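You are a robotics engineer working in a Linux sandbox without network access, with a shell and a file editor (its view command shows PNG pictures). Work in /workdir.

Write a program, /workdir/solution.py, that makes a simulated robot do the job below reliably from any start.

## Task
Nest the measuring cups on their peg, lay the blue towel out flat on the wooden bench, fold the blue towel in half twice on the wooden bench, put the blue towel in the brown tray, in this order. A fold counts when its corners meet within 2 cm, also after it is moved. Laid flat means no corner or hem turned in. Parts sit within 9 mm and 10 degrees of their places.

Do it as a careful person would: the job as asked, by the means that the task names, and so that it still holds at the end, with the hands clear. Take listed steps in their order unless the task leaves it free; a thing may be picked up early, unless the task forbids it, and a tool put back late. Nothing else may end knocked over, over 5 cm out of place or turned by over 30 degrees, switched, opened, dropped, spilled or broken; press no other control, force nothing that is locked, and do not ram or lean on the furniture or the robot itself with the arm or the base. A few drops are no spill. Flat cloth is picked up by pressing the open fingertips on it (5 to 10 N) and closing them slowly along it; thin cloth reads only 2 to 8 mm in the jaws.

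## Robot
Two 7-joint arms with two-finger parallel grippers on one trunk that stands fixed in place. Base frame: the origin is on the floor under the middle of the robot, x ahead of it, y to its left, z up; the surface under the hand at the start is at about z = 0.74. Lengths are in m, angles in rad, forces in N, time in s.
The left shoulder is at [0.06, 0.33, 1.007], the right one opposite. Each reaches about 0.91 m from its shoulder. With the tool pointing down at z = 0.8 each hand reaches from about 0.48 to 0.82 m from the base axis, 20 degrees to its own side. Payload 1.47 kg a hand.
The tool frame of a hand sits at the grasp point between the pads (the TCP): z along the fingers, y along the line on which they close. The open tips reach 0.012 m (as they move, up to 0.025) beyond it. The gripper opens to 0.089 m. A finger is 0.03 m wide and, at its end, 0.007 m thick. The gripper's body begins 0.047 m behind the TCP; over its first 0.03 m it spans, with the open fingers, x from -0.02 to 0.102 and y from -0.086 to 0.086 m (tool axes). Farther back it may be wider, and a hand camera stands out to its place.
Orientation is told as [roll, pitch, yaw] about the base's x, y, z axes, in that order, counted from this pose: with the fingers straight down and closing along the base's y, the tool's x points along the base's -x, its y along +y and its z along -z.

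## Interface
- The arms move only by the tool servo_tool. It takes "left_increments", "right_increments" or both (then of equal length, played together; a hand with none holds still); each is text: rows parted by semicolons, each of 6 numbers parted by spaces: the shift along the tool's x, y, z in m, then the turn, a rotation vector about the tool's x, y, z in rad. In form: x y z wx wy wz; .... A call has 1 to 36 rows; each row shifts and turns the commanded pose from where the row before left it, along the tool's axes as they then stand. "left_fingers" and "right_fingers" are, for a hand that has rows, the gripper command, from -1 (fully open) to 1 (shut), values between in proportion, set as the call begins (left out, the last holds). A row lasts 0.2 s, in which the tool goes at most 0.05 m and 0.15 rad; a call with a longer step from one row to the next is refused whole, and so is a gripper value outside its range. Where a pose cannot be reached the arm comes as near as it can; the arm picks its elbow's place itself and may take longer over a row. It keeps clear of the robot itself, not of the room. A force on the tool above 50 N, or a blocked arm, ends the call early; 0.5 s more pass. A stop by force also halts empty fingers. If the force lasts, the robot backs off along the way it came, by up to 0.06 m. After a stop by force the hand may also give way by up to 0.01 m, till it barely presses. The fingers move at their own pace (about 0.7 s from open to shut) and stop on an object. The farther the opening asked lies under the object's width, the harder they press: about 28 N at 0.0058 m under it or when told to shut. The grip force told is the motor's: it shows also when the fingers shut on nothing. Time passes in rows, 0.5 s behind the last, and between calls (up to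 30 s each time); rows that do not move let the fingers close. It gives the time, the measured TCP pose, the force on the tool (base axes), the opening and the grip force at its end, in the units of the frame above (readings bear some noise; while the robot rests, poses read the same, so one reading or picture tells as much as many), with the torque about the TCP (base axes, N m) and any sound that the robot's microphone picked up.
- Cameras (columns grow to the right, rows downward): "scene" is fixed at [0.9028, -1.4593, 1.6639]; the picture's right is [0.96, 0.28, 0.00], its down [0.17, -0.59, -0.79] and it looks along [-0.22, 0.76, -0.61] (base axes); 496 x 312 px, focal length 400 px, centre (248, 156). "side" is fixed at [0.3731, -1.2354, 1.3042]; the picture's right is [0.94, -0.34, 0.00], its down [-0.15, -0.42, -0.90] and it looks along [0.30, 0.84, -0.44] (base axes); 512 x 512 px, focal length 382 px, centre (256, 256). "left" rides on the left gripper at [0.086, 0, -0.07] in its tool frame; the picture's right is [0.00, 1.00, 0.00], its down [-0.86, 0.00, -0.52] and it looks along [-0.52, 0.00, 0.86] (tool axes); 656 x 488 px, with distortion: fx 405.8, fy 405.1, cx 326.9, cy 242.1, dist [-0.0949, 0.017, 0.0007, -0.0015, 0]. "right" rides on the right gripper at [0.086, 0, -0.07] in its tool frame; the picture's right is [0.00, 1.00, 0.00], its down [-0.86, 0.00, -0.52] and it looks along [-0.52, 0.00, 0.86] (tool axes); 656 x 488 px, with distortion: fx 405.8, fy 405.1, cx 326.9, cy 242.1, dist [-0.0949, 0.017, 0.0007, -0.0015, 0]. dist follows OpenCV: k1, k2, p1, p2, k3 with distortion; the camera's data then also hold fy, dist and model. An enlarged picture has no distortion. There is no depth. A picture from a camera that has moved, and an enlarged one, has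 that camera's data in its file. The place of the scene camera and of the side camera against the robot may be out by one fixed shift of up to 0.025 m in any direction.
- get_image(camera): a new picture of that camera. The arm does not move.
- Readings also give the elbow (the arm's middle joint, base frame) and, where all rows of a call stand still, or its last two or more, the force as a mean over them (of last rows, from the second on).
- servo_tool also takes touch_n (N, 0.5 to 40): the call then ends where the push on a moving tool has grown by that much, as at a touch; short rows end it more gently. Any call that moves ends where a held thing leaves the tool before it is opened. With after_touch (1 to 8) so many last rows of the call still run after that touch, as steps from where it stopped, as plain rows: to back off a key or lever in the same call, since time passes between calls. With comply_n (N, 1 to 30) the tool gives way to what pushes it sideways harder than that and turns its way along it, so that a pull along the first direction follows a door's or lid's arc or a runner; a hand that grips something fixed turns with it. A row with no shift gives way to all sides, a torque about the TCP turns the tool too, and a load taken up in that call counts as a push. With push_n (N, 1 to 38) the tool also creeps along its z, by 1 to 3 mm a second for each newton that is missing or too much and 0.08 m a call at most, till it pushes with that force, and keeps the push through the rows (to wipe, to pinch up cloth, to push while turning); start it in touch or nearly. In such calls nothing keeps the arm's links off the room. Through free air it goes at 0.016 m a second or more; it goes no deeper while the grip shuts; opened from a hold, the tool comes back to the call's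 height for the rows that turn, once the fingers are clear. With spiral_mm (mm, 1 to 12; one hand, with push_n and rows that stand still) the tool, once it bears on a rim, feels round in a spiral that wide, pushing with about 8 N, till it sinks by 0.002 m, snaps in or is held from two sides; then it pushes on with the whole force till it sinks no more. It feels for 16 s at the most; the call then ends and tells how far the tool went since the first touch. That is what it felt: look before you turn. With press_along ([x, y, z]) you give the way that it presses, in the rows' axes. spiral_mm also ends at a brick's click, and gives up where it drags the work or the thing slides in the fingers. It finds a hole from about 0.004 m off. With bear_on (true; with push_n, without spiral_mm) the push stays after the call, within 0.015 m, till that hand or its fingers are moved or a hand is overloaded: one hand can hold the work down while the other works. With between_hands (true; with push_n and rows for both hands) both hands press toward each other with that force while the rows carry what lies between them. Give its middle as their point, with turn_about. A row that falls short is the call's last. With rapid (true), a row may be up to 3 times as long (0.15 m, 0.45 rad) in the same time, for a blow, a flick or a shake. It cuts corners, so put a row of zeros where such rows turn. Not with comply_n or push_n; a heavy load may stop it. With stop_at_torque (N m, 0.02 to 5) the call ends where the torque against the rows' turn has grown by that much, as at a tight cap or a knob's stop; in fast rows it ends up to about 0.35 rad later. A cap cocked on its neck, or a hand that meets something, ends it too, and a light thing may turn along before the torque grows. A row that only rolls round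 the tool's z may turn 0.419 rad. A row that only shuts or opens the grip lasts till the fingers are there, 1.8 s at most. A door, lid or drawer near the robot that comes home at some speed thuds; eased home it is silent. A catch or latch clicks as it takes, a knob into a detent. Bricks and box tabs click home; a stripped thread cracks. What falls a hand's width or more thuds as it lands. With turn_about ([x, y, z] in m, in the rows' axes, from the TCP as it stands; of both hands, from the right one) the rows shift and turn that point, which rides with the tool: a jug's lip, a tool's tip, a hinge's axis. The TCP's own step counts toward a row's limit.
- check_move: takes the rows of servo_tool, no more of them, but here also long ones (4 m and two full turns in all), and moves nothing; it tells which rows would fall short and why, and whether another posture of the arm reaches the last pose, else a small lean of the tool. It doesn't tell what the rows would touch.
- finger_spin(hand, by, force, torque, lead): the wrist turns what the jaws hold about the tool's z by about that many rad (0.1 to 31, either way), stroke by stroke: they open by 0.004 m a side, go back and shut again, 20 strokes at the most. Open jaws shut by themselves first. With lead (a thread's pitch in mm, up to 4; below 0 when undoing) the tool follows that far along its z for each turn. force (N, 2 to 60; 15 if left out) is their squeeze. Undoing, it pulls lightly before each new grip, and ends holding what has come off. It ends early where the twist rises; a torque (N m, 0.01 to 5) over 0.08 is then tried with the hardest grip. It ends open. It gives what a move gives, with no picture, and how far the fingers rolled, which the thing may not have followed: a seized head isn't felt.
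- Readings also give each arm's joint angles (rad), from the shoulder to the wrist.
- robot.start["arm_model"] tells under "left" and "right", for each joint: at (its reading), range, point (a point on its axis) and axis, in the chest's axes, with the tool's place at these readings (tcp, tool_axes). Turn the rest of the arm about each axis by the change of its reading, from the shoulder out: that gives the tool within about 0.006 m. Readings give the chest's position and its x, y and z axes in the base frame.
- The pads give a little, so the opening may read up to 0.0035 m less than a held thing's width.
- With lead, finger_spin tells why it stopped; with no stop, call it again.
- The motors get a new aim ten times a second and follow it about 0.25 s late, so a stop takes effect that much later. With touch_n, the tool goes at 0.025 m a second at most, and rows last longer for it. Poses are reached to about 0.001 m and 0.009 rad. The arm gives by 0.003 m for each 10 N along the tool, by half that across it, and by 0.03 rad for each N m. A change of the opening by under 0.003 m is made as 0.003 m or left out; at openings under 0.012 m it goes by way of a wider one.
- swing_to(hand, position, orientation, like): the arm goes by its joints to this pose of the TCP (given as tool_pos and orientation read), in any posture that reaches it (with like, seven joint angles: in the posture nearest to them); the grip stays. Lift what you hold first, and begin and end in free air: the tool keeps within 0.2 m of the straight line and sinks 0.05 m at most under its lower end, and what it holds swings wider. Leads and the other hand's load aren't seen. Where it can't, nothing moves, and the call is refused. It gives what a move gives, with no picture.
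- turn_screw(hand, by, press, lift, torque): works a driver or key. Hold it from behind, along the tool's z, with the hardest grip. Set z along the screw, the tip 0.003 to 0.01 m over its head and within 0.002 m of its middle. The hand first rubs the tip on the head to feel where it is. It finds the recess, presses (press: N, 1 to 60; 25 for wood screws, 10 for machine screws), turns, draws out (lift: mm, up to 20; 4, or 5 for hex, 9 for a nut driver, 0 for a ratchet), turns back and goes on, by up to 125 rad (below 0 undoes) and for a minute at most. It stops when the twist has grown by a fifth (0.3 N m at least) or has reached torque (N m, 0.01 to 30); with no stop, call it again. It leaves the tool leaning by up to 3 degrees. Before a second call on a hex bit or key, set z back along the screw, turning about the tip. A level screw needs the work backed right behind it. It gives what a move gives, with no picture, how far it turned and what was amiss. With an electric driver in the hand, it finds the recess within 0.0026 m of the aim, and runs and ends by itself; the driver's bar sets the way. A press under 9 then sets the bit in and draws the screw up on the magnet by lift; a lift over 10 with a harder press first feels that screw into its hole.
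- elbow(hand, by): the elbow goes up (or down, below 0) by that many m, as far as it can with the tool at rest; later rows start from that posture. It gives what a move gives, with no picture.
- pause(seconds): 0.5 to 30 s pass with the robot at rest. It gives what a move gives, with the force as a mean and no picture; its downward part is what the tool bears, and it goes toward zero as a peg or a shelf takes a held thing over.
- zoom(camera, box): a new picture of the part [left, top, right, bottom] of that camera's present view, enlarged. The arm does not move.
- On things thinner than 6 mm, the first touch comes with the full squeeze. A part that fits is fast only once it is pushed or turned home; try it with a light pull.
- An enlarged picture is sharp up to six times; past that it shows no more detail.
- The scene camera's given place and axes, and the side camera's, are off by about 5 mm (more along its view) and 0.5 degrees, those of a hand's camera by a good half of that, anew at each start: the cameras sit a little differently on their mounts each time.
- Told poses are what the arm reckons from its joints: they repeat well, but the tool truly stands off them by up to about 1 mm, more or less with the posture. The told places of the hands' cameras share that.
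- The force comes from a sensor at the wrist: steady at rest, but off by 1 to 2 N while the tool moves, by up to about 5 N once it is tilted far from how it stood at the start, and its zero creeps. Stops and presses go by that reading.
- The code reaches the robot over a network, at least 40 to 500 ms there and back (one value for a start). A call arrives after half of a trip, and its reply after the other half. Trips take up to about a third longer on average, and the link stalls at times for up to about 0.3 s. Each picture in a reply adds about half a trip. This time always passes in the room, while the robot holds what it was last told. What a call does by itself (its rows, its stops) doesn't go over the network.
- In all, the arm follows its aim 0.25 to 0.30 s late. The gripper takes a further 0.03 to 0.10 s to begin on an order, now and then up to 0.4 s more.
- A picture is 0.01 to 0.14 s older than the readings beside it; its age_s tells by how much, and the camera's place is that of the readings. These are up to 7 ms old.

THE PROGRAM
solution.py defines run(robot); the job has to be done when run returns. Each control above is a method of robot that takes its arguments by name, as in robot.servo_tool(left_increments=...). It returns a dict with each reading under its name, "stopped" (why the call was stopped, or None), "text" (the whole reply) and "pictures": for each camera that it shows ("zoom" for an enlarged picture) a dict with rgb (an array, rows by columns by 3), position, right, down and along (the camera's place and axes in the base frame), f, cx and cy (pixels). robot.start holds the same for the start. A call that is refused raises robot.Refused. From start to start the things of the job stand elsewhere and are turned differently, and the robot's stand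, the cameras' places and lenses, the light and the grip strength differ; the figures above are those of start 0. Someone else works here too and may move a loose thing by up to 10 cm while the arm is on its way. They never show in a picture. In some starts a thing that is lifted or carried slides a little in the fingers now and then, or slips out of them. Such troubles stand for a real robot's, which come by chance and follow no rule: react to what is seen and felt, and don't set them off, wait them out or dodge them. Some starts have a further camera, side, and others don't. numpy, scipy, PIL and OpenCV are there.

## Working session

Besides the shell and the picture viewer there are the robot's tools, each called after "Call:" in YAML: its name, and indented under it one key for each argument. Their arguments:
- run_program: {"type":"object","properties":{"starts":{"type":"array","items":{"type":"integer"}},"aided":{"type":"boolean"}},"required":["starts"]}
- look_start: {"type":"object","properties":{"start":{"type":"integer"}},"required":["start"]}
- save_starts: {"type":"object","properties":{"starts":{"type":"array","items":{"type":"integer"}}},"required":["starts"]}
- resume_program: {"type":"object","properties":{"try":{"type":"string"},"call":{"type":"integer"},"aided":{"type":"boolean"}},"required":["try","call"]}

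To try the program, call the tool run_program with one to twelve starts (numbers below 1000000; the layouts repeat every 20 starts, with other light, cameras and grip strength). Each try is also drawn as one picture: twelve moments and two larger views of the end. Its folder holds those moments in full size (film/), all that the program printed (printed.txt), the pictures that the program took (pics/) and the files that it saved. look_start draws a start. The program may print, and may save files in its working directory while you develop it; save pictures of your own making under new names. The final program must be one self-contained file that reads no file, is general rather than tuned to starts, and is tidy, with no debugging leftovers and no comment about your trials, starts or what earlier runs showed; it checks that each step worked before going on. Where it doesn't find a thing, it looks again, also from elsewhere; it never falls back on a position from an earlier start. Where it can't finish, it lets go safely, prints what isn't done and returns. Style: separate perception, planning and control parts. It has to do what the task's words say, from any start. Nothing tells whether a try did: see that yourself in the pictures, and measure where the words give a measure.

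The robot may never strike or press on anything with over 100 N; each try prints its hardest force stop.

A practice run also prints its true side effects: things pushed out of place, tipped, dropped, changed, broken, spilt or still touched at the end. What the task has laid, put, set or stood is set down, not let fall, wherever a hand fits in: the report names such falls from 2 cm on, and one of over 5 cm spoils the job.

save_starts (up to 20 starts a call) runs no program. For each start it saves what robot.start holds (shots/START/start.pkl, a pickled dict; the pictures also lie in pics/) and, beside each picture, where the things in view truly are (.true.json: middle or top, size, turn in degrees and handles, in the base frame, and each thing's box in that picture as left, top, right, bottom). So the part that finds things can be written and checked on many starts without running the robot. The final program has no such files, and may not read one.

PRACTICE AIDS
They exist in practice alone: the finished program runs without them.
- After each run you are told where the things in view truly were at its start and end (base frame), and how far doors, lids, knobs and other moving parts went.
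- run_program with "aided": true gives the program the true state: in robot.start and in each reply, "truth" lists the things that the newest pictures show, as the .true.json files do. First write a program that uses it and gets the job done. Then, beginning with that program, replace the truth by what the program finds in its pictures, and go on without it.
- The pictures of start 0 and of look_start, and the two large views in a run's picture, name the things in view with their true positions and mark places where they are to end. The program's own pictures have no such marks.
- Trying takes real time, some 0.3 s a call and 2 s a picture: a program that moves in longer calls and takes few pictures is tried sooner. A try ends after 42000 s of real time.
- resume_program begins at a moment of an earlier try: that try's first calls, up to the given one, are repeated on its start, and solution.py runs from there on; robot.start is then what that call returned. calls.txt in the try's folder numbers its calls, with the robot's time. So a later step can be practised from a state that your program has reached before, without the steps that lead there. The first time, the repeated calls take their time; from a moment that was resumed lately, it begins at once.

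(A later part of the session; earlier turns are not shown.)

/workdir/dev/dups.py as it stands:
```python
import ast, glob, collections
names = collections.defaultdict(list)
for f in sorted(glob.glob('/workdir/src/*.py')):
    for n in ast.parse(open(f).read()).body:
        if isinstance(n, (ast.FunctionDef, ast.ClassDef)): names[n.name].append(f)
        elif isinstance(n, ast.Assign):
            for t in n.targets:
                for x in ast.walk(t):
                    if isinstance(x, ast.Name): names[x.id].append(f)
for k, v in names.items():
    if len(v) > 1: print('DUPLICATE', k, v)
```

```bash
cd /workdir && ls -d runs/*/pics 2>/dev/null | head; find runs -path '*pics*' -name '*.png' | wc -l; du -sh runs tmp pics; ls pics tmp | head -80; grep -v '^#' runs/039_start49/log.txt | sed -n '1,/^CUPS/p' | cut -c1-200
```

```text
runs/032_start2/pics
1
468M	runs
63M	tmp
4.0K	pics
pics:

tmp:
M.npy
a.png
a1.png
a2.png
all_left.png
all_right.png
all_scene.png
b.png
c1.py
col.pkl
cornerview.py
cups.pkl
curls.py
fake_start1
foldtab.py
held.pkl
held1.py
held2.py
held3.py
k.py
k1.py
k2.py
lanes.py
log.txt
pairs.py
reach_check.py
rt.py
sc49.py
sc49b.py
shear.py
shove.py
t.py
t2.py
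t3.py
t4.py
t5.py
tests.py
  refit yellow share 0.84 at [381.42  374.968 793.639] tilt 1.2 yaw 164.5 | err [ 0.3 -0.6  1.3] yaw 0.5 truetilt 0
  hold (array([0.066, 0.   , 0.018]), array([-1.,  0.,  0.]), array([ 0.,  0., -1.]), array([-0.249, -0.41 , -0.   ,  2.953,  0.035,  0.596, -0.549]))
  pregrasp yellow share 0.99 at [380.274 374.933 792.35 ] tilt 0.5 yaw 164.1 | err [-0.7  0.   0.2] yaw 0.1 truetilt 0
  held yellow change [  1.179   0.217   0.111 -15.296  -2.023   1.276] share 0.99 at [408.4   333.338 866.35 ] tilt 0.0 yaw 164.2 | err [-0.7  0.1  0.1] yaw 0.2 truetilt 1
  held yellow change [ 1.937  0.022 -0.074  3.94  80.875 -2.502] share 0.97 at [457.77   96.847 874.884] tilt 5.2 yaw -161.7 | err [-0.8  0.7 -0.4] yaw 0.3 truetilt 6
  refit teal share 0.91 at [337.156 216.713 792.17 ] tilt 0.1 yaw -162.1 | err [-0.4  0.8  0.1] yaw -0.1 truetilt 0
  held yellow change [-0.025 -0.047 -0.039  1.198  0.552 -0.454] share 1.00 at [335.675 218.05  840.795] tilt 0.0 yaw -162.1 | err [-1.3  0.2 -0.1] yaw -0.1 truetilt 0
  check share 0.96 at [336.482 216.943 790.678] tilt 0.1 yaw -161.9 | err [-1.1  0.9 -1.3] yaw 0.1 truetilt 0 
        share 0.80 at [334.657 216.694 797.149] tilt 0.4 yaw -162.3 | err [-1.1  0.8 -0. ] yaw -0.3 truetilt 0 
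        local [ 1.82  -0.338  6.469  4.359  7.508 -6.639] True True
  refit pink share 0.99 at [497.557 194.354 791.844] tilt 0.3 yaw 87.3 | err [-1.   0.1 -0. ] yaw 0.3 truetilt 0
  hold (array([0.067, 0.   , 0.018]), array([-1.,  0.,  0.]), array([ 0.,  0., -1.]), array([ 0.158,  0.181, -0.001,  2.32 , -0.005,  0.645, -1.457]))
  pregrasp pink share 0.01 at [498.226 194.929 791.172] tilt 1.1 yaw 87.4 | err [  5.3 -54.5  -1. ] yaw 0.4 truetilt 0
  refit pink share 0.06 at [492.213 185.162 814.871] tilt 18.8 yaw 88.4 | err [  5.2 -62.3  27.9] yaw 1.4 truetilt 0
  search pink share 0.99 at [492.039 247.385 806.499] tilt 1.3 yaw 87.3 | err [-0.8 -2.2 14.1] yaw 0.3 truetilt 0
  refit pink share 0.99 at [491.535 249.088 791.449] tilt 0.9 yaw 87.1 | err [-1.1 -0.1 -0.3] yaw 0.1 truetilt 0
  hold (array([0.067, 0.   , 0.018]), array([-1.,  0.,  0.]), array([ 0.,  0., -1.]), array([ 0.038,  0.156, -0.002,  2.354, -0.013,  0.644, -1.575]))
  pregrasp pink share 1.00 at [492.046 249.657 792.434] tilt 0.4 yaw 87.2 | err [-0.4  0.2  0.3] yaw 0.2 truetilt 0
  held pink change [ 2.093 -0.052  1.13   1.977 59.614 -1.066] share 0.99 at [475.705 256.883 861.926] tilt 2.9 yaw 87.1 | err [ 0.3  0.6 -0.3] yaw 0.1 truetilt 3
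  held pink change [ 0.062  0.078 -0.086 -2.454  1.765 -0.201] share 0.98 at [455.597  97.081 914.876] tilt 0.8 yaw -161.9 | err [-0.6  0.8  0.1] yaw 0.1 truetilt 1
  refit teal share 0.93 at [336.698 216.29  792.244] tilt 0.0 yaw -162.1 | err [-0.9  0.4  0.3] yaw -0.1 truetilt 0
  held pink change [ 1.517  0.061  0.208 -5.856 65.468 -1.329] share 1.00 at [335.949 217.979 840.73 ] tilt 3.7 yaw -161.8 | err [-1.3  0.5 -0.1] yaw 0.2 truetilt 4
  check share 0.88 at [336.572 216.655 791.228] tilt 0.1 yaw -162.1 | err [-0.   0.7 -0.7] yaw -0.1 truetilt 0 
        share 0.91 at [334.938 216.9   802.775] tilt 2.9 yaw -162.2 | err [-0.2  0.3 -0.8] yaw -0.2 truetilt 0 
        local [ 1.504 -0.749 11.543 -2.748 52.572 -1.121] True True
  refit orange share 1.00 at [610.432 200.049 791.931] tilt 0.6 yaw -25.1 | err [-1.7  0.8  0.2] yaw -0.1 truetilt 0
  hold (array([0.072, 0.   , 0.018]), array([ 1., -0.,  0.]), array([ 0.,  0., -1.]), array([ 0.257,  0.725, -0.001,  1.463, -0.004,  0.945, -0.179]))
  pregrasp orange share 1.00 at [610.728 199.775 791.722] tilt 0.2 yaw -25.2 | err [-1.7  0.5 -0.4] yaw -0.2 truetilt 0
  held orange change [-0.415 -0.125  0.238  6.846  7.885 -0.611] share 0.78 at [546.717 227.856 865.324] tilt 0.0 yaw -25.2 | err [-1.7  1.4 -1.7] yaw -0.2 truetilt 0
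  held orange change [-0.207  0.127 -0.314 -9.82   1.042  0.566] share 0.80 at [366.469 307.365 890.382] tilt 0.0 yaw -162.0 | err [ 0.2  0.1 -0.6] yaw -0.0 truetilt 0
  refit teal share 0.77 at [337.572 216.53  791.181] tilt 0.1 yaw -161.9 | err [ 1.   0.5 -0.8] yaw 0.1 truetilt 0
  held orange change [-0.145 -0.027 -0.193  2.737  4.229 -0.607] share 0.80 at [336.762 216.513 850.717] tilt 0.7 yaw -162.0 | err [ 0.4  0.3 -1.2] yaw 0.0 truetilt 0
  check share 0.94 at [336.788 216.57  791.335] tilt 0.1 yaw -162.1 | err [ 0.2  0.7 -0.6] yaw -0.1 truetilt 0 
        share 0.80 at [335.72  216.751 807.975] tilt 0.7 yaw -161.9 | err [-0.4  0.7  0.6] yaw 0.1 truetilt 0 
        local [ 0.99  -0.527 16.637 -2.556 12.647  4.552] True True
  refit white share 0.93 at [564.39  443.821 754.532] tilt 83.6 yaw 178.6 | err [ -5.5  -0.1 -11.2] yaw 76.6 truetilt 88
  lying share 0.83 at [569.456 445.348 766.055] tilt 87.6 yaw 179.9 | err [0.1 0.4 0.3] yaw 77.9 truetilt 88
  hold (array([-0.005,  0.015, -0.017]), array([ 0.185, -0.508,  0.841]), array([ 0.288, -0.791, -0.54 ]), array([-0.438,  0.684,  0.091,  1.65 ,  0.402,  1.204,  1.058]))
  pregrasp white share 0.83 at [569.456 445.348 766.055] tilt 87.6 yaw 179.9 | err [0.1 0.4 0.3] yaw 77.9 truetilt 88
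  held white change [-0.455  1.234  1.182 -0.714 -4.583  0.271] share 0.95 at [521.255 373.047 850.901] tilt 88.0 yaw -179.8 | err [-0.  -0.1 -0.8] yaw 80.2 truetilt 88
  refit white share 0.46 at [526.171 380.376 794.926] tilt 86.2 yaw 176.1 | err [-184.4  242.9   21.9] yaw -137.9 truetilt 88
  search white None
  search white share 0.75 at [651.131  81.375 766.151] tilt 83.6 yaw 31.7 | err [-0.1 -1.9 -2.3] yaw 77.7 truetilt 88
  refit white share 0.88 at [651.184  83.546 766.872] tilt 87.2 yaw 32.4 | err [-1.2  0.3 -3.9] yaw 78.4 truetilt 88
  lying share 0.82 at [650.606  83.154 765.894] tilt 88.0 yaw 32.2 | err [-0.6  0.5  0.2] yaw 78.2 truetilt 88
  hold (array([-0.008,  0.014, -0.012]), array([-0.27 ,  0.468, -0.841]), array([ 0.421, -0.729, -0.54 ]), array([ 0.636,  1.13 , -0.115,  0.888, -0.411,  1.517,  2.924]))
  pregrasp white share 0.82 at [650.606  83.154 765.894] tilt 88.0 yaw 32.2 | err [-0.6  0.5  0.2] yaw 78.2 truetilt 88
  held white change [ 0.194 -0.405 -0.71  -1.433  6.549 -1.324] share 0.96 at [571.059 155.474 852.508] tilt 88.2 yaw 31.6 | err [-0.8 -0.4 -0.2] yaw 77.6 truetilt 88
  refit white share 0.93 at [499.612 290.552 793.236] tilt 0.0 yaw 168.5 | err [-0.6  0.4  1.3] yaw 0.5 truetilt 0
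  hold (array([0.07 , 0.   , 0.018]), array([-1.,  0.,  0.]), array([ 0.,  0., -1.]), array([ 0.071, -0.034, -0.001,  2.592, -0.008,  0.585, -0.123]))
  pregrasp white share 1.00 at [498.952 290.767 792.799] tilt 0.0 yaw 168.6 | err [-1.   0.5  0.5] yaw 0.6 truetilt 0
  held white change [  0.81    0.133   0.938 -10.423   2.835  -0.182] share 0.97 at [479.64  281.755 865.284] tilt 0.5 yaw 168.5 | err [-0.5  0.5  0.3] yaw 0.5 truetilt 1
  held white change [ 0.004  0.132 -0.118  1.185  1.191  1.685] share 0.83 at [365.925 336.799 894.682] tilt 0.7 yaw -162.6 | err [-1.3  0.3 -0.3] yaw 0.4 truetilt 1
  refit teal share 0.88 at [336.365 216.662 791.71 ] tilt 0.0 yaw -162.1 | err [-0.2  0.7 -0.3] yaw -0.1 truetilt 0
  held white change [-0.097 -0.118  0.384  7.008 -4.7    0.124] share 0.87 at [335.763 216.571 855.241] tilt 0.0 yaw -162.1 | err [-1.3  0.9  0.1] yaw -0.1 truetilt 1
  check share 0.90 at [336.601 216.554 791.359] tilt 0.1 yaw -162.0 | err [ 0.   0.6 -0.6] yaw 0.0 truetilt 0 
        share 0.85 at [334.674 216.778 811.897] tilt 2.9 yaw -161.7 | err [-0.2 -0.2 -2. ] yaw 0.3 truetilt 0 
        local [ 1.801 -0.839 20.533  7.318 51.688  4.394] True True
CUPS True
```

```bash
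cd /workdir; wc -l src/*; cat mk.sh mkt.sh sum.sh; cat src/00_head* src/20_vision* src/35_bench*
```

```text
   131 src/00_head.py
   248 src/20_vision.py
   242 src/30_cups.py
   104 src/35_bench.py
   204 src/37_towel.py
   138 src/40_plan.py
   173 src/42_plan_cups.py
   317 src/44_plan_towel.py
   173 src/50_control.py
   244 src/60_cupjob.py
   406 src/70_toweljob.py
    70 src/90_run.py
  2450 total
#!/bin/bash
cd /workdir; cat "$@" > solution.py; python3 -m py_compile solution.py && date
python3 /workdir/dev/dups.py
#!/bin/bash
cd /workdir; ./mk.sh src/00* src/20* src/3* src/4* src/50* src/60* src/7* src/90* dev/dbg.py dev/towelviz.py dev/towel_dbg.py "$@"
#!/bin/bash
# usage: sum.sh RUN starts...
r=$1; shift
for s in "$@"; do echo "=== $s"; grep -v '^#' runs/${r}_start$s/log.txt | sed -n '/^CUPS/,$p' | grep -v "TOWEL\|QUAD\|SHAKEN\|RESULT\|SCENE" | sed -E -e 's/^LOOK ([0-9]+) call ([0-9]+) t=([0-9]+) held \[\] area ([0-9.]+) open ([0-9.]+).*/\nL\1 c\2 t\3 open \5/' -e "s/  PINCH \{'left': /P /; s/, 'right': /\//; s/\}//" -e 's/  SPAN ([0-9.]+).*/S\1/' -e 's/ best .* faces/ f/; s/ took.*//; s/ACTION//' | tr '\n' '|' | sed -e 's/||/\n/g' -e 's/|/ /g' | cut -c1-220; echo; done
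"""Nest the measuring cups, lay the towel flat, fold it twice and put it in the tray."""
from functools import cached_property, lru_cache
from itertools import combinations, product

import cv2
import numpy as np
from scipy.spatial.transform import Rotation

HANDS = ("left", "right")
SIDE = {"left": 1.0, "right": -1.0}
OTHER = {"left": "right", "right": "left"}
UP = np.array([0.0, 0.0, 1.0])
BENCH_Z = 0.74

# ----------------------------------------------------------------------------
# Geometry
# ----------------------------------------------------------------------------
FINGERS_DOWN = np.diag([-1.0, 1.0, -1.0])


def unit(v):
    v = np.asarray(v, float)
    return v / max(np.linalg.norm(v), 1e-12)


def wrap(angle):
    return (angle + np.pi) % (2 * np.pi) - np.pi


def heading(v):
    return float(np.arctan2(v[1], v[0]))


def direction(angle):
    return np.array([np.cos(angle), np.sin(angle)])


def normal(v):
    """The plane vector turned a quarter turn counterclockwise."""
    return np.array([-v[1], v[0]])


def at_height(xy, z):
    return np.array([xy[0], xy[1], z])


def turn(vector):
    return cv2.Rodrigues(np.asarray(vector, float))[0]


def turn_vector(matrix):
    return Rotation.from_matrix(matrix).as_rotvec()


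def tool_axes(yaw, lean=(0.0, 0.0)):
    """Fingers down at this yaw, then swung toward the plane vector lean by its length (rad)."""
    return turn([lean[1], -lean[0], 0.0]) @ turn([0.0, 0.0, yaw]) @ FINGERS_DOWN


class Pose:
    """A place and axes (the columns of a rotation); a * b is b, given in the frame a."""

    def __init__(self, place=(0.0, 0.0, 0.0), axes=np.eye(3)):
        self.place, self.axes = np.array(place, float), np.array(axes, float)

    def __mul__(self, other):
        return Pose(self.apply(other.place), self.axes @ other.axes)

    def apply(self, points):
        return np.asarray(points) @ self.axes.T + self.place

    def inverse(self):
        return Pose(-self.place @ self.axes, self.axes.T)

    def moved(self, shift, twist=(0.0, 0.0, 0.0)):
        """Shifted and turned along the axes of the frame it is given in."""
        return Pose(self.place + shift, turn(twist) @ self.axes)

    def offset_from(self, other):
        """The shift and twist by which the other pose is moved onto this one."""
        return np.r_[self.place - other.place, turn_vector(self.axes @ other.axes.T)]

    def toward(self, other, share):
        return self.moved(*(share * other.offset_from(self)).reshape(2, 3))

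    def angle_to(self, other):
        return float(np.linalg.norm(turn_vector(self.axes.T @ other.axes)))

    def distance_to(self, other):
        return float(np.linalg.norm(self.place - other.place))


def circle(radius, z, x=0.0, count=64):
    angles = np.arange(count) * 2 * np.pi / count
    return np.c_[x + radius * np.cos(angles), radius * np.sin(angles), np.full(count, z)]


def box(xs, ys, zs):
    return np.array([[x, y, z] for x in xs for y in ys for z in zs], float)


# ----------------------------------------------------------------------------
# The hand, in its tool frame
# ----------------------------------------------------------------------------
FULL_OPENING = 0.0888
ARM_RADIUS = 0.06
BALL = np.r_[circle(1.08, 0.0, count=8), circle(0.76, 0.76, count=8), circle(0.76, -0.76, count=8), [UP, -UP]]
HAND_BALLS = np.array([[0.086, 0, -0.07, 0.032]] + [[0, side * 0.03, z, radius] for side in (1, -1) for z, radius in
                                                    ((-0.015, 0.03), (-0.075, 0.042), (-0.125, 0.042))])
CAMERA = Pose([0.0863, 0.0, -0.0704], turn([0, -0.5434, 0]) @ turn([0, 0, np.pi / 2]))


def tip_reach(opening):
    """How far the fingertips stand beyond the TCP; they swing on links as they close."""
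    return float(np.interp(opening, [0.0, 0.02, 0.05, 0.07, FULL_OPENING], [0.0275, 0.027, 0.024, 0.0195, 0.0125]))


def finger_parts(opening):
    """The two fingers with their links, each as the corner points of a convex body."""
    tip, pad = tip_reach(opening), opening / 2
    finger = np.r_[box((-0.016, 0.016), (pad, pad + 0.009), (tip + 0.001,)),
                   box((-0.017, 0.017), (pad, pad + 0.013), (tip - 0.04,))]
    link = box((-0.019, 0.019), (pad - 0.002, pad + 0.035), (tip - 0.038, tip - 0.075))
    return [part * [1, side, 1] for part in (finger, link) for side in (1, -1)]


def hand_parts(opening):
    """The fingers, the gripper's body and the camera with its stalk."""
    return finger_parts(opening) + [box((-0.04, 0.04), (-0.066, 0.066), (-0.06, -0.15)),
                                    np.r_[box((0.066, 0.106), (-0.022, 0.022), (-0.052, -0.088)),
                                          box((0.03,), (-0.01, 0.01), (-0.115, -0.13))]]


# ----------------------------------------------------------------------------
# Perception: pictures and colours
# ----------------------------------------------------------------------------
# Each colour is a line in the plane of log(red / green) and log(blue / green), counted from the bench's wood.
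SHADES = {
    "wood": [(-0.04, 0.12), (0.02, -0.14)],
    "grey": [(-0.30, 0.45), (-0.285, 0.41)],
    "white": [(-0.21, 0.36), (-0.12, 0.22)],
    "teal": [(-0.5, 0.39), (-2.0, 0.24)],
    "yellow": [(-0.04, -0.28), (0.16, -2.0)],
    "pink": [(0.0, 0.44), (1.2, 0.65)],
    "orange": [(0.2, 0.0), (0.3, -0.4), (0.9, -2.0)],
    "brown": [(0.0, 0.26), (0.1, 0.2), (0.16, 0.1)],
    "blue": [(-0.38, 0.62), (-0.8, 0.95)],
}
SHADE_STEP, SHADE_SPAN = 0.01, 2.0


@lru_cache(maxsize=None)
def shade_distances(name):
    """For every hue of the table, how far it lies from this colour's line."""
    steps = np.arange(-SHADE_SPAN, SHADE_SPAN, SHADE_STEP)
    hues, line = np.dstack(np.meshgrid(steps, steps)), np.array(SHADES[name])
    distances = []
    for a, b in zip(line[:-1], line[1:]):
        share = np.clip((hues - a) @ (b - a) / ((b - a) @ (b - a)), 0, 1)
        distances.append(np.linalg.norm(hues - a - share[..., None] * (b - a), axis=-1))
    return np.min(distances, 0).astype(np.float32)


@lru_cache(maxsize=None)
def shade_table(names):
    """For every hue of the table, from 0 to 1, how much nearer it is to one of these colours than to the rest."""
    own = np.min([shade_distances(name) for name in names], 0)
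    rest = np.min([shade_distances(name) for name in SHADES if name not in names], 0)
    return np.clip(0.5 + 1.0 * (rest - own) / (rest + own + 0.01), 0, 1)


def sample(image, pixels):
    """The image's values at a table of pixels."""
    return cv2.remap(image, pixels.astype(np.float32), None, cv2.INTER_LINEAR, borderMode=cv2.BORDER_REPLICATE)


class Camera:
    """A lens at a pose, whose axes are the picture's right, its down and the way it looks."""

    def __init__(self, picture, pose):
        self.pose = pose
        self.focal = np.array([picture["f"], picture.get("fy", picture["f"])])
        self.centre = np.array([picture["cx"], picture["cy"]]) - 0.5
        self.dist = np.array(picture.get("dist", np.zeros(5)), float)
        self.size = np.array(picture["rgb"].shape[1::-1])

    def _distort(self, ideal):
        k1, k2, p1, p2, k3 = self.dist
        x, y = ideal[..., 0], ideal[..., 1]
        r2 = np.minimum(x * x + y * y, 2.0)
        gain = 1 + r2 * (k1 + r2 * (k2 + r2 * k3))
        return np.stack([x * gain + 2 * p1 * x * y + p2 * (r2 + 2 * x * x),
                         y * gain + 2 * p2 * x * y + p1 * (r2 + 2 * y * y)], -1)

    def flatten(self, points):
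        """Points as an ideal camera of focal length 1 would see them."""
        local = (np.asarray(points) - self.pose.place) @ self.pose.axes
        return local[..., :2] / np.maximum(local[..., 2:], 5e-3)

    def project(self, points):
        return self._distort(self.flatten(points)) * self.focal + self.centre

    def rays(self, pixels):
        seen = (np.asarray(pixels, float) - self.centre) / self.focal
        ideal = seen.copy()
        for _ in range(6):
            ideal += seen - self._distort(ideal)
        return np.concatenate([ideal, np.ones_like(ideal[..., :1])], -1) @ self.pose.axes.T

    def on_plane(self, pixels, z):
        rays = self.rays(pixels)
        return self.pose.place + rays * ((z - self.pose.place[2]) / np.minimum(rays[..., 2:], -1e-3))

    def paint(self, parts):
        """The mask of the pixels that these convex bodies cover."""
        mask = np.zeros(self.size[::-1], np.uint8)
        for part in parts:
            corners = np.clip(self.project(part), -5000, 5000).round().astype(np.int32)
            cv2.fillConvexPoly(mask, cv2.convexHull(corners), 1)
        return mask


def told_pose(picture):
    return Pose(picture["position"], np.array([picture["right"], picture["down"], picture["along"]]).T)


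class View(Camera):
    """One picture: its hues counted from the wood's, and the part of it that the robot does not hide."""

    def __init__(self, picture, mount=Pose(), wood=None, hiding=()):
        self.told = told_pose(picture)
        super().__init__(picture, self.told * mount)
        self.rgb = cv2.GaussianBlur(picture["rgb"].astype(np.float32), (0, 0), 0.8)
        logs = np.log(self.rgb + 4)
        self.hues = logs[..., ::2] - logs[..., 1:2]
        self.free = np.ones(self.size[::-1], np.uint8)
        self.hide(hiding)
        self.wood = self._commonest_warm_hue() if wood is None else wood
        self.hues -= self.wood
        self._likeness = {}

    def hide(self, parts):
        self.free &= 1 - cv2.dilate(self.paint(parts), np.ones((7, 7), np.uint8))

    def _commonest_warm_hue(self):
        lit = self.rgb[..., 1] > 0.5 * np.percentile(self.rgb[..., 1], 90)
        hues = self.hues[lit & (self.free > 0) & (self.hues[..., 0] - self.hues[..., 1] > 0.25)][::5]
        if not len(hues):
            return np.array([0.19, -0.43], np.float32)
        wood = np.median(hues, 0)
        for spread in (0.25, 0.15, 0.1):
            gaps = np.linalg.norm(hues - wood, axis=1)
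            wood = np.median(hues[gaps <= max(spread, gaps.min())], 0)
        return wood

    def likeness(self, *names):
        """From 0 to 1, how much each pixel looks like one of these colours."""
        if names not in self._likeness:
            self._likeness[names] = sample(shade_table(names), (self.hues + SHADE_SPAN) / SHADE_STEP)
        return self._likeness[names]

    def shows(self, pixels):
        inside = np.all((pixels >= 2) & (pixels < self.size - 3), axis=-1)
        index = np.clip(pixels, 0, self.size - 1).astype(int)
        return inside & (self.free[index[..., 1], index[..., 0]] > 0)


# ----------------------------------------------------------------------------
# Perception: fitting a shape to the edges in pictures
# ----------------------------------------------------------------------------
def profiles(image, pixels, normals, reach, step):
    """The image's values along short lines through the pixels, and the offsets at which they are taken."""
    offsets = np.arange(-round(reach / step), round(reach / step) + 1) * step
    return sample(image, pixels[:, None] + offsets[:, None] * normals[:, None]), offsets


def peaks(strength, offsets):
    """Where each row of strength is greatest, between the samples, and how great it is there."""
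    rows = np.arange(len(strength))
    best = np.clip(strength.argmax(1), 1, len(offsets) - 2)
    before, at, after = (strength[rows, best + k] for k in (-1, 0, 1))
    part = np.clip(0.5 * (before - after) / np.minimum(before - 2 * at + after, -1e-9), -1, 1)
    return offsets[best] + part * (offsets[1] - offsets[0]), at


def normals_of(camera, points, tangents):
    along = camera.project(points + 1e-4 * tangents) - camera.project(points)
    return np.c_[along[:, 1], -along[:, 0]] / np.maximum(np.linalg.norm(along, axis=1, keepdims=True), 1e-12)


class Sighting:
    """Points of a thing, in its own frame, and the edges at which a camera sees them."""

    def __init__(self, camera, points, pixels, normals, weights):
        self.camera, self.points, self.pixels, self.normals, self.weights = camera, points, pixels, normals, weights

    def misses(self, pose):
        return ((self.camera.project(pose.apply(self.points)) - self.pixels) * self.normals).sum(1)


def least_misses(misses, weights, tolerance, values, slack):
    """The values, kept within slack of zero, that make the misses least; misses far past the tolerance count little."""
    for _ in range(3):
        miss = misses(values)
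        slopes = np.array([misses(values + step) - miss for step in 1e-6 * np.eye(len(values))]).T / 1e-6
        pull = weights / (tolerance ** 2 + miss ** 2)
        values = values - np.linalg.solve((slopes.T * pull) @ slopes + np.diag(slack ** -2.0),
                                          slopes.T @ (pull * miss) + values / slack ** 2)
    return values


def adjust(pose, sightings, tolerance, anchor, slack):
    """Moves a pose so that its points fall on the edges seen, while it keeps within slack of the anchor."""
    def misses(values):
        moved = anchor.moved(values[:3], values[3:])
        return np.concatenate([sighting.misses(moved) for sighting in sightings])

    values = least_misses(misses, np.concatenate([sighting.weights for sighting in sightings]), tolerance,
                          pose.offset_from(anchor), slack)
    return anchor.moved(values[:3], values[3:])


def finger_edges():
    """Points and tangents of the straight outlines of the open fingers; the finger lies to the tangent's left."""
    pad = FULL_OPENING / 2
    lines = [((0.0128, pad + 0.0035, 0.0132), (0.0128, pad + 0.008, 0.0132), 4),
             ((-0.011, pad, 0.0113), (0.011, pad, 0.0113), 12),
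             ((-0.0149, pad, -0.019), (-0.0149, pad, 0.007), 14),
             ((0.0128, pad + 0.0089, 0.011), (0.0128, pad + 0.0089, -0.003), 8),
             ((0.0128, pad + 0.01, -0.009), (0.0128, pad + 0.01, -0.025), 8)]
    points = np.concatenate([np.linspace(start, end, count) for start, end, count in lines])
    tangents = np.concatenate([np.tile(unit(np.subtract(end, start)), (count, 1)) for start, end, count in lines])
    return np.r_[points, points * [1, -1, 1]], np.r_[tangents, tangents * [-1, 1, -1]]


class Mount:
    """How a hand's camera sits off its told pose, found from things of known shape in its pictures."""

    SLACK = np.array([0.003, 0.003, 0.005, 0.003, 0.003, 0.003])

    def __init__(self, pictures, tools):
        """The pictures show the wide open fingers; tools are the hand's poses as they were taken."""
        grey = np.mean([picture["rgb"].mean(2) for picture in pictures], 0).astype(np.float32)
        grey, self.camera = cv2.GaussianBlur(grey, (0, 0), 0.8), Camera(pictures[0], Pose())
        points, tangents = finger_edges()
        points = np.mean([(told_pose(picture).inverse() * tool).apply(points) for picture, tool in zip(pictures, tools)], 0)
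        self.error = Pose()
        for reach in (30, 22, 12, 6, 3, 2):
            pixels = self.camera.project(self.error.apply(points))
            normals = normals_of(self.camera, self.error.apply(points), tangents @ CAMERA.axes)
            values, offsets = profiles(grey, pixels, normals, reach, 0.5)
            offset, rise = peaks(np.gradient(values, axis=1), offsets)
            weights = 0.25 * np.clip(rise / 8, 0, 1) ** 2 * (pixels[:, 1] < self.camera.size[1] - 4)
            self.fingers = Sighting(self.camera, points, pixels + offset[:, None] * normals, normals, weights)
            self.error = adjust(self.error, [self.fingers], max(0.8, reach / 6), Pose(), self.SLACK)

    @property
    def pose(self):
        return self.error.inverse()

    def refine(self, things, tolerance):
        """Fits the mount along with the poses of things, each given as (pose, anchor, slack, sightings)."""
        def poses(values):
            return [anchor.moved(part[:3], part[3:]) for anchor, part in zip(anchors, values.reshape(-1, 6))]

        def misses(values):
            error, *moved = poses(values)
            return np.concatenate([self.fingers.misses(error)] + [
                sighting.misses(sighting.camera.pose * error * sighting.camera.told.inverse() * pose)
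                for pose, thing in zip(moved, things) for sighting in thing[3]])

        unknowns = [(self.error, Pose(), self.SLACK)] + [thing[:3] for thing in things]
        anchors = [anchor for _, anchor, _ in unknowns]
        weights = [self.fingers.weights] + [0.25 * sighting.weights for thing in things for sighting in thing[3]]
        self.error, *moved = poses(least_misses(
            misses, np.concatenate(weights), tolerance,
            np.concatenate([pose.offset_from(anchor) for pose, anchor, _ in unknowns]),
            np.concatenate([slack for _, _, slack in unknowns])))
        return moved


# ----------------------------------------------------------------------------
# Perception: the bench from above
# ----------------------------------------------------------------------------
BOARD_SIZE, TRAY_SIZE, TRAY_HEIGHT, TRAY_FLOOR = (0.36, 0.23), (0.29, 0.225), 0.035, 0.006


class Grid:
    """A level map of the bench: rows run along x and columns along y."""

    def __init__(self, step, low=(0.1, -0.8), high=(1.1, 0.75)):
        self.step, self.low = step, np.array(low)
        self.xy = np.dstack(np.meshgrid(*(np.arange(a, b, step) for a, b in zip(low, high)), indexing="ij"))

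    def cells(self, xy):
        """Plane points as (column, row)."""
        return ((np.asarray(xy)[..., :2] - self.low) / self.step)[..., ::-1]

    def points(self, cells):
        return np.asarray(cells, float)[..., ::-1] * self.step + self.low

    def likeness(self, views, z, *colours):
        """For each group of colours, the mean likeness of the cells at this height; then how many views show them."""
        points = np.dstack([self.xy, np.full(self.xy.shape[:2], z)])
        sums, count = np.zeros((len(colours),) + points.shape[:2], np.float32), np.zeros(points.shape[:2], np.float32)
        for view in views:
            pixels = view.project(points)
            shown = view.shows(pixels) & ((points - view.pose.place) @ view.pose.axes[:, 2] > 0.05)
            sums += [sample(view.likeness(*names), pixels) * shown for names in colours]
            count += shown
        return (*(sums / np.maximum(count, 1)), count)


class Rectangle:
    """A rectangle in the plane: its middle, the heading of its first side, and the lengths of both."""

    def __init__(self, middle, angle, size):
        self.middle, self.angle, self.size = np.array(middle[:2], float), float(angle), np.array(size, float)
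        self.axes = np.array([direction(angle), normal(direction(angle))])

    def local(self, points):
        return (np.asarray(points)[..., :2] - self.middle) @ self.axes.T

    def at(self, local):
        return self.middle + np.asarray(local) @ self.axes

    def corners(self):
        return self.at(np.array([[1, 1], [-1, 1], [-1, -1], [1, -1]]) * self.size / 2)

    def border(self):
        return np.linspace(self.corners(), np.roll(self.corners(), 1, 0), 12, endpoint=False).reshape(-1, 2)

    def gap(self, points):
        """How far each point lies outside; below zero inside."""
        beyond = np.abs(self.local(points)) - self.size / 2
        return np.linalg.norm(np.maximum(beyond, 0), axis=-1) + np.minimum(beyond.max(-1), 0)


def best_rectangle(grid, worth, size, angles):
    """The rectangle of this size that holds the most worth, and its mean worth."""
    best, side = (None, -np.inf), int(np.hypot(*worth.shape))
    for angle in angles:
        frame = Rectangle(grid.xy.mean((0, 1)), angle, size)
        to_cells = np.c_[frame.axes.T[::-1], grid.cells(frame.at(np.full(2, -side / 2 * grid.step)))]
        turned = cv2.warpAffine(worth.astype(np.float32), to_cells, (side, side), flags=cv2.INTER_LINEAR | cv2.WARP_INVERSE_MAP)
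        _, mean, _, cell = cv2.minMaxLoc(cv2.blur(turned, tuple(int(length / grid.step / 2) * 2 + 1 for length in size)))
        if mean > best[1]:
            best = Rectangle(frame.at((np.array(cell) - side / 2) * grid.step), angle, size), mean
    return best


def find_rectangle(views, colours, z, size):
    """A flat thing of known colours and size on the bench, or None."""
    grid = Grid(0.005)
    own, wood, count = grid.likeness(views, z, colours, ("wood",))
    bare = cv2.morphologyEx((wood > 0.7).astype(np.uint8), cv2.MORPH_OPEN, np.ones((7, 7), np.uint8))
    bench = cv2.fillConvexPoly(bare.copy(), cv2.convexHull(cv2.findNonZero(bare)), 1) if bare.any() else bare
    worth = np.where(bench, own - 0.3 - 0.7 * wood, -0.5) * (count > 0)
    coarse, mean = best_rectangle(grid, worth, size, np.arange(-np.pi / 2, np.pi / 2, 0.1))
    if mean < 0.08:
        return None
    grid = Grid(0.002, coarse.middle - 0.24, coarse.middle + 0.24)
    own, count = grid.likeness(views, z, colours)
    near = np.abs(coarse.gap(grid.xy)) < 0.03
    return best_rectangle(grid, (own - 0.5) * (count > 0) * near + 0.5 * (coarse.gap(grid.xy) <= -0.03), size,
                          coarse.angle + np.arange(-0.08, 0.09, 0.01))[0]


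def find_board(views):
    return find_rectangle(views, ("grey", "white"), BENCH_Z + BOARD_THICK, BOARD_SIZE)


def find_tray(views):
    return find_rectangle(views, ("brown",), BENCH_Z + TRAY_HEIGHT, TRAY_SIZE)


def find_bench_edge(views):
    """How far ahead of the robot the bench begins."""
    grid = Grid(0.003, (0.12, -0.6), (0.42, 0.4))
    wood, count = grid.likeness(views, BENCH_Z, ("wood",))
    share = (wood > 0.6).sum(1) / np.maximum((count > 0).sum(1), 1)
    step = [share[row:row + 6].min() - share[row - 6:row].mean() for row in range(6, len(share) - 6)]
    return float(grid.xy[6 + np.argmax(step), 0, 0])
```

```bash
cd /workdir; cat src/37_towel*
```

```text
# ----------------------------------------------------------------------------
# Perception: the towel
# ----------------------------------------------------------------------------
TOWEL_LENGTH, TOWEL_WIDTH, CLOTH_Z = 0.45, 0.336, BENCH_Z + 0.002
BLUE, PALE, BARE = range(3)
# The stripes run along the short edges; these are the bands on both sides of each of the two hems.
HEM_BANDS = {"blue": [(-0.015, 0.0, BARE), (0.0, 0.019, BLUE), (0.019, 0.041, PALE), (0.041, 0.063, PALE)],
             "white": [(-0.015, 0.0, BARE), (0.0, 0.021, PALE), (0.021, 0.0435, BLUE), (0.0435, 0.064, PALE)]}
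SURE = 0.72  # the score from which a corner counts as recognised


class Corner:
    """A corner of the towel, with the ways along its long edge and along its hem, and how well it shows.

    Its place is where the two edges would meet; gap tells how much of the tip is curled or turned in.
    """

    def __init__(self, place, inward, along, hem=None, score=0.0, gap=0.0):
        self.place, self.inward, self.along, self.hem, self.score, self.gap = place, inward, along, hem, score, gap

    def at(self, inward, along):
        return self.place + inward * self.inward + along * self.along


@lru_cache(maxsize=None)
def corner_patches(hem):
    """The patches of one colour along both edges of a corner, short of its tip, as (points, colour)."""
    def patch(inward, along):
        return np.dstack(np.meshgrid(np.linspace(*inward, 4), np.linspace(*along, 4))).reshape(-1, 2)

    patches = [(patch((near + 0.003, far - 0.003), along), colour) for near, far, colour in HEM_BANDS[hem]
               for along in ((0.04, 0.06), (0.07, 0.095))]
    patches += [(patch((0.047, 0.06), (0.002, 0.016)), PALE), (patch((0.035, 0.06), (-0.012, -0.002)), BARE),
                (patch((-0.012, 0.025), (-0.015, -0.006)), BARE)]
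    return np.array([points for points, _ in patches]), np.array([colour for _, colour in patches])


class TowelMap:
    """The towel seen from above: the colours of the bench's cells and the towel's outline among them."""

    def __init__(self, views, scene):
        self.grid, self.views = Grid(0.002, (0.16, -0.76), (1.04, 0.5)), views
        blue, pale, count = self.grid.likeness(views, CLOTH_Z, ("blue",), ("white", "grey"))
        self.seen, possible = count > 0, scene.may_be_cloth(self.grid.xy)
        blue, pale = blue * possible, pale * possible
        self.colours = np.dstack([blue, pale, np.clip(self.seen - blue - pale, 0, 1)]).astype(np.float32)
        cloth = cv2.morphologyEx((blue + pale > 0.5).astype(np.uint8), cv2.MORPH_OPEN, np.ones((3, 3), np.uint8))
        _, labels = cv2.connectedComponents(cloth)
        stripes = np.bincount(labels.ravel(), ((blue > 0.6) & (cloth > 0)).ravel())
        self.found = stripes.max() * self.grid.step ** 2 > 0.0008
        self.mask = np.zeros_like(cloth)
        if self.found:
            contour = max(cv2.findContours((labels == stripes.argmax()).astype(np.uint8), cv2.RETR_EXTERNAL,
                                           cv2.CHAIN_APPROX_NONE)[0], key=len)
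            cv2.fillPoly(self.mask, [contour], 1)
            self.outline = self.grid.points(contour[:, 0])
            self.points = self.grid.xy[self.mask > 0]
            self.middle, self.area = self.points.mean(0), len(self.points) * self.grid.step ** 2
            self.is_spread = self.area > 0.85 * TOWEL_LENGTH * TOWEL_WIDTH

    def colours_at(self, points):
        cells = self.grid.cells(points)
        return sample(self.colours, cells.reshape(len(cells), -1, 2)).reshape(cells.shape[:-1] + (3,))

    def gap_to(self, point):
        return float(np.linalg.norm(self.outline - point, axis=1).min())

    def covers(self, points):
        """For each point, from 0 to 1, whether it lies on the towel."""
        return sample(self.mask.astype(np.float32), self.grid.cells(points)[None])[0]

    def chord(self, start, end):
        """The length of the cloth on the line through two points."""
        way = unit(end - start)
        return 0.001 * float(self.covers(start + np.arange(-0.04, (end - start) @ way + 0.04, 0.001)[:, None] * way).sum())

    @cached_property
    def tips(self):
        """The points at which the outline juts out, the sharpest first, each with the way into the cloth."""
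        radius, tips = 0.025, []
        near = [self.points[np.linalg.norm(self.points - point, axis=1) < radius] for point in self.outline[::2]]
        shares = np.array([len(points) for points in near]) * self.grid.step ** 2 / (np.pi * radius ** 2)
        for k in np.argsort(shares):
            point = self.outline[2 * k]
            if shares[k] < 0.46 and all(np.linalg.norm(point - other) > radius for other, _ in tips):
                tips.append((point, unit(near[k].mean(0) - point)))
        return tips

    def match_corner(self, guess, hem, reach, twist):
        """The corner with this hem that shows best within reach and twist of a guess."""
        patches, colours = corner_patches(hem)
        shifts = np.dstack(np.meshgrid(*[np.linspace(-reach, reach, 7)] * 2)).reshape(-1, 2)
        frames = np.array([[guess.inward, guess.along] @ turn(-angle * UP)[:2, :2]
                           for angle in np.linspace(-twist, twist, 11)])
        points = guess.place + shifts[:, None, None, None] + (patches @ frames[:, None])
        shown = self.colours_at(points.reshape((-1,) + points.shape[2:])).mean(2)[:, np.arange(len(colours)), colours]
        best = (shown.mean(1) + 0.3 * shown.min(1)).argmax()
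        place = guess.place + shifts[best // len(frames)]
        return Corner(place, *frames[best % len(frames)], hem, float(shown[best].min()), self.gap_to(place))

    @cached_property
    def corners(self):
        """The corners that are recognised at the tips of the outline, the best first."""
        found, corners = [], []
        for point, way in self.tips:
            edges = unit(way + normal(way)), unit(way - normal(way))
            for order, hem in product((1, -1), HEM_BANDS):
                corner = Corner(point - 0.006 * way, *edges[::order])
                for reach, twist in ((0.024, 0.55), (0.008, 0.12), (0.003, 0.04)):
                    corner = self.match_corner(corner, hem, reach, twist)
                found.append(corner)
        for corner in sorted(found, key=lambda corner: 8 * corner.gap - corner.score):
            sure = corner.score > (SURE if corner.gap < 0.018 else 0.93) and corner.gap < 0.026
            if sure and all(np.linalg.norm(corner.place - other.place) > 0.035 for other in corners):
                corners.append(corner)
        return corners

    def traces(self, point):
        """The outline from near a point on, in both senses, each with 1 if the cloth lies to its left, else -1."""
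        run = np.roll(self.outline, -np.linalg.norm(self.outline - point, axis=1).argmin(), 0)
        sense = np.sign(cv2.contourArea(run.astype(np.float32), oriented=True))
        return (run, sense), (run[::-1], -sense)

    @cached_property
    def quad(self):
        return Quad(self)

    def hidden(self):
        """The points of the outline beyond which the views show nothing."""
        beside = cv2.dilate((~self.seen).astype(np.uint8), np.ones((9, 9), np.uint8))
        return self.grid.xy[(beside > 0) & (self.mask > 0)]


class Quad:
    """The four straight edges that fit the towel's outline.

    The corners are the far left, near left, near right and far right one; the sides left, near, right and far.
    """

    def __init__(self, towel):
        middle, size, angle = cv2.minAreaRect(towel.outline.astype(np.float32))
        turns = int(np.round(angle / 90))
        frame = Rectangle(middle, np.radians(angle - 90 * turns), np.roll(size, turns))
        local, lines = frame.local(towel.outline), []
        for axis, sign in ((0, 1), (1, 1), (0, -1), (1, -1)):
            edge = (np.abs(local[:, 1 - axis]) < 0.42 * frame.size[1 - axis]) & (sign * local[:, axis] > 0)
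            points = towel.outline[edge] if edge.sum() > 5 else towel.outline
            line = cv2.fitLine(points.astype(np.float32), cv2.DIST_L1, 0, 1e-4, 1e-3).ravel()
            out = normal(line[:2]) * np.sign(sign * normal(line[:2]) @ frame.axes[axis])
            lines.append(np.r_[out, out @ line[2:] + towel.grid.step / 2])
        pairs = np.stack([lines, np.roll(lines, -1, 0)], 1)
        self.corners = np.array([np.linalg.lstsq(pair[:, :2], pair[:, 2], rcond=None)[0] for pair in pairs])
        self.sides = np.linalg.norm(self.corners - np.roll(self.corners, -1, 0), axis=1)
        self.middles = (self.corners + np.roll(self.corners, -1, 0)) / 2
        self.gaps = np.array([towel.gap_to(corner) for corner in self.corners])
        self.lengths = [towel.chord(*ends) for ends in np.linspace(self.corners[[0, 1]], self.corners[[3, 2]], 12)[1:-1]]
        self.widths = [towel.chord(*ends) for ends in np.linspace(self.corners[[0, 3]], self.corners[[1, 2]], 12)[1:-1]]

    def matches(self, length, width, under, over, gap):
        """Whether it is a full rectangle of this length (outward from the robot) and width, with no corner missing."""
        errors = np.r_[np.subtract(self.lengths, length), np.subtract(self.widths, width)]
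        return -under < errors.min() and errors.max() < over and self.gaps.max() < gap

    def is_flat(self, slack=0.0):
        return self.matches(TOWEL_LENGTH, TOWEL_WIDTH, 0.011 + 2 * slack, 0.02, 0.012 + slack)

    def is_half(self, slack=0.0):
        return self.matches(TOWEL_LENGTH / 2, TOWEL_WIDTH, 0.01 + slack, 0.015 + slack, 0.013 + slack)

    def is_quarter(self, slack=0.0, turned=False):
        sides = (TOWEL_WIDTH / 2, TOWEL_LENGTH / 2)[::-1 if turned else 1]
        return self.matches(*sides, 0.01 + slack, 0.016 + slack, 0.0125 + slack)

    def has_far_hem(self):
        return abs(self.sides[3] - TOWEL_WIDTH) < 0.06 and min(self.sides[[0, 2]]) > 0.27 and max(self.gaps[[0, 3]]) < 0.06

    def hems(self):
        """The pairs of corners at the ends of those sides that are as long as a hem, the neatest first."""
        pairs = []
        for k in np.flatnonzero(np.abs(self.sides - TOWEL_WIDTH) < 0.03):
            ends = [(k, k - 1, (k + 1) % 4), ((k + 1) % 4, (k + 2) % 4, k)]
            pairs.append([Corner(self.corners[at], *(unit(self.corners[other] - self.corners[at]) for other in others),
                                 "any", 1.0, self.gaps[at]) for at, *others in ends])
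        return sorted((pair for pair in pairs if max(corner.gap for corner in pair) < 0.045),
                      key=lambda pair: sum(corner.gap for corner in pair))


def hem_pairs(corners):
    """The pairs of corners that may be the two ends of one hem."""
    for first, second in combinations(corners, 2):
        apart = second.place - first.place
        facing = min(first.along @ unit(apart), -second.along @ unit(apart)) > 0.8 and np.linalg.norm(apart) > 0.24
        clear = min(first.score, second.score) > 0.92 and max(first.gap, second.gap) < 0.008
        if first.hem == second.hem and np.linalg.norm(apart) < TOWEL_WIDTH + 0.015 and (facing or clear):
            yield first, second


def stripes_area(view, place):
    """The area of the towel's blue stripes that a view shows within a rectangle of the bench."""
    grid = Grid(0.005, place.middle - 0.3, place.middle + 0.3)
    blue, _ = grid.likeness([view], CLOTH_Z, ("blue",))
    return float(((blue > 0.6) & (place.gap(grid.xy) < 0)).sum()) * grid.step ** 2
```

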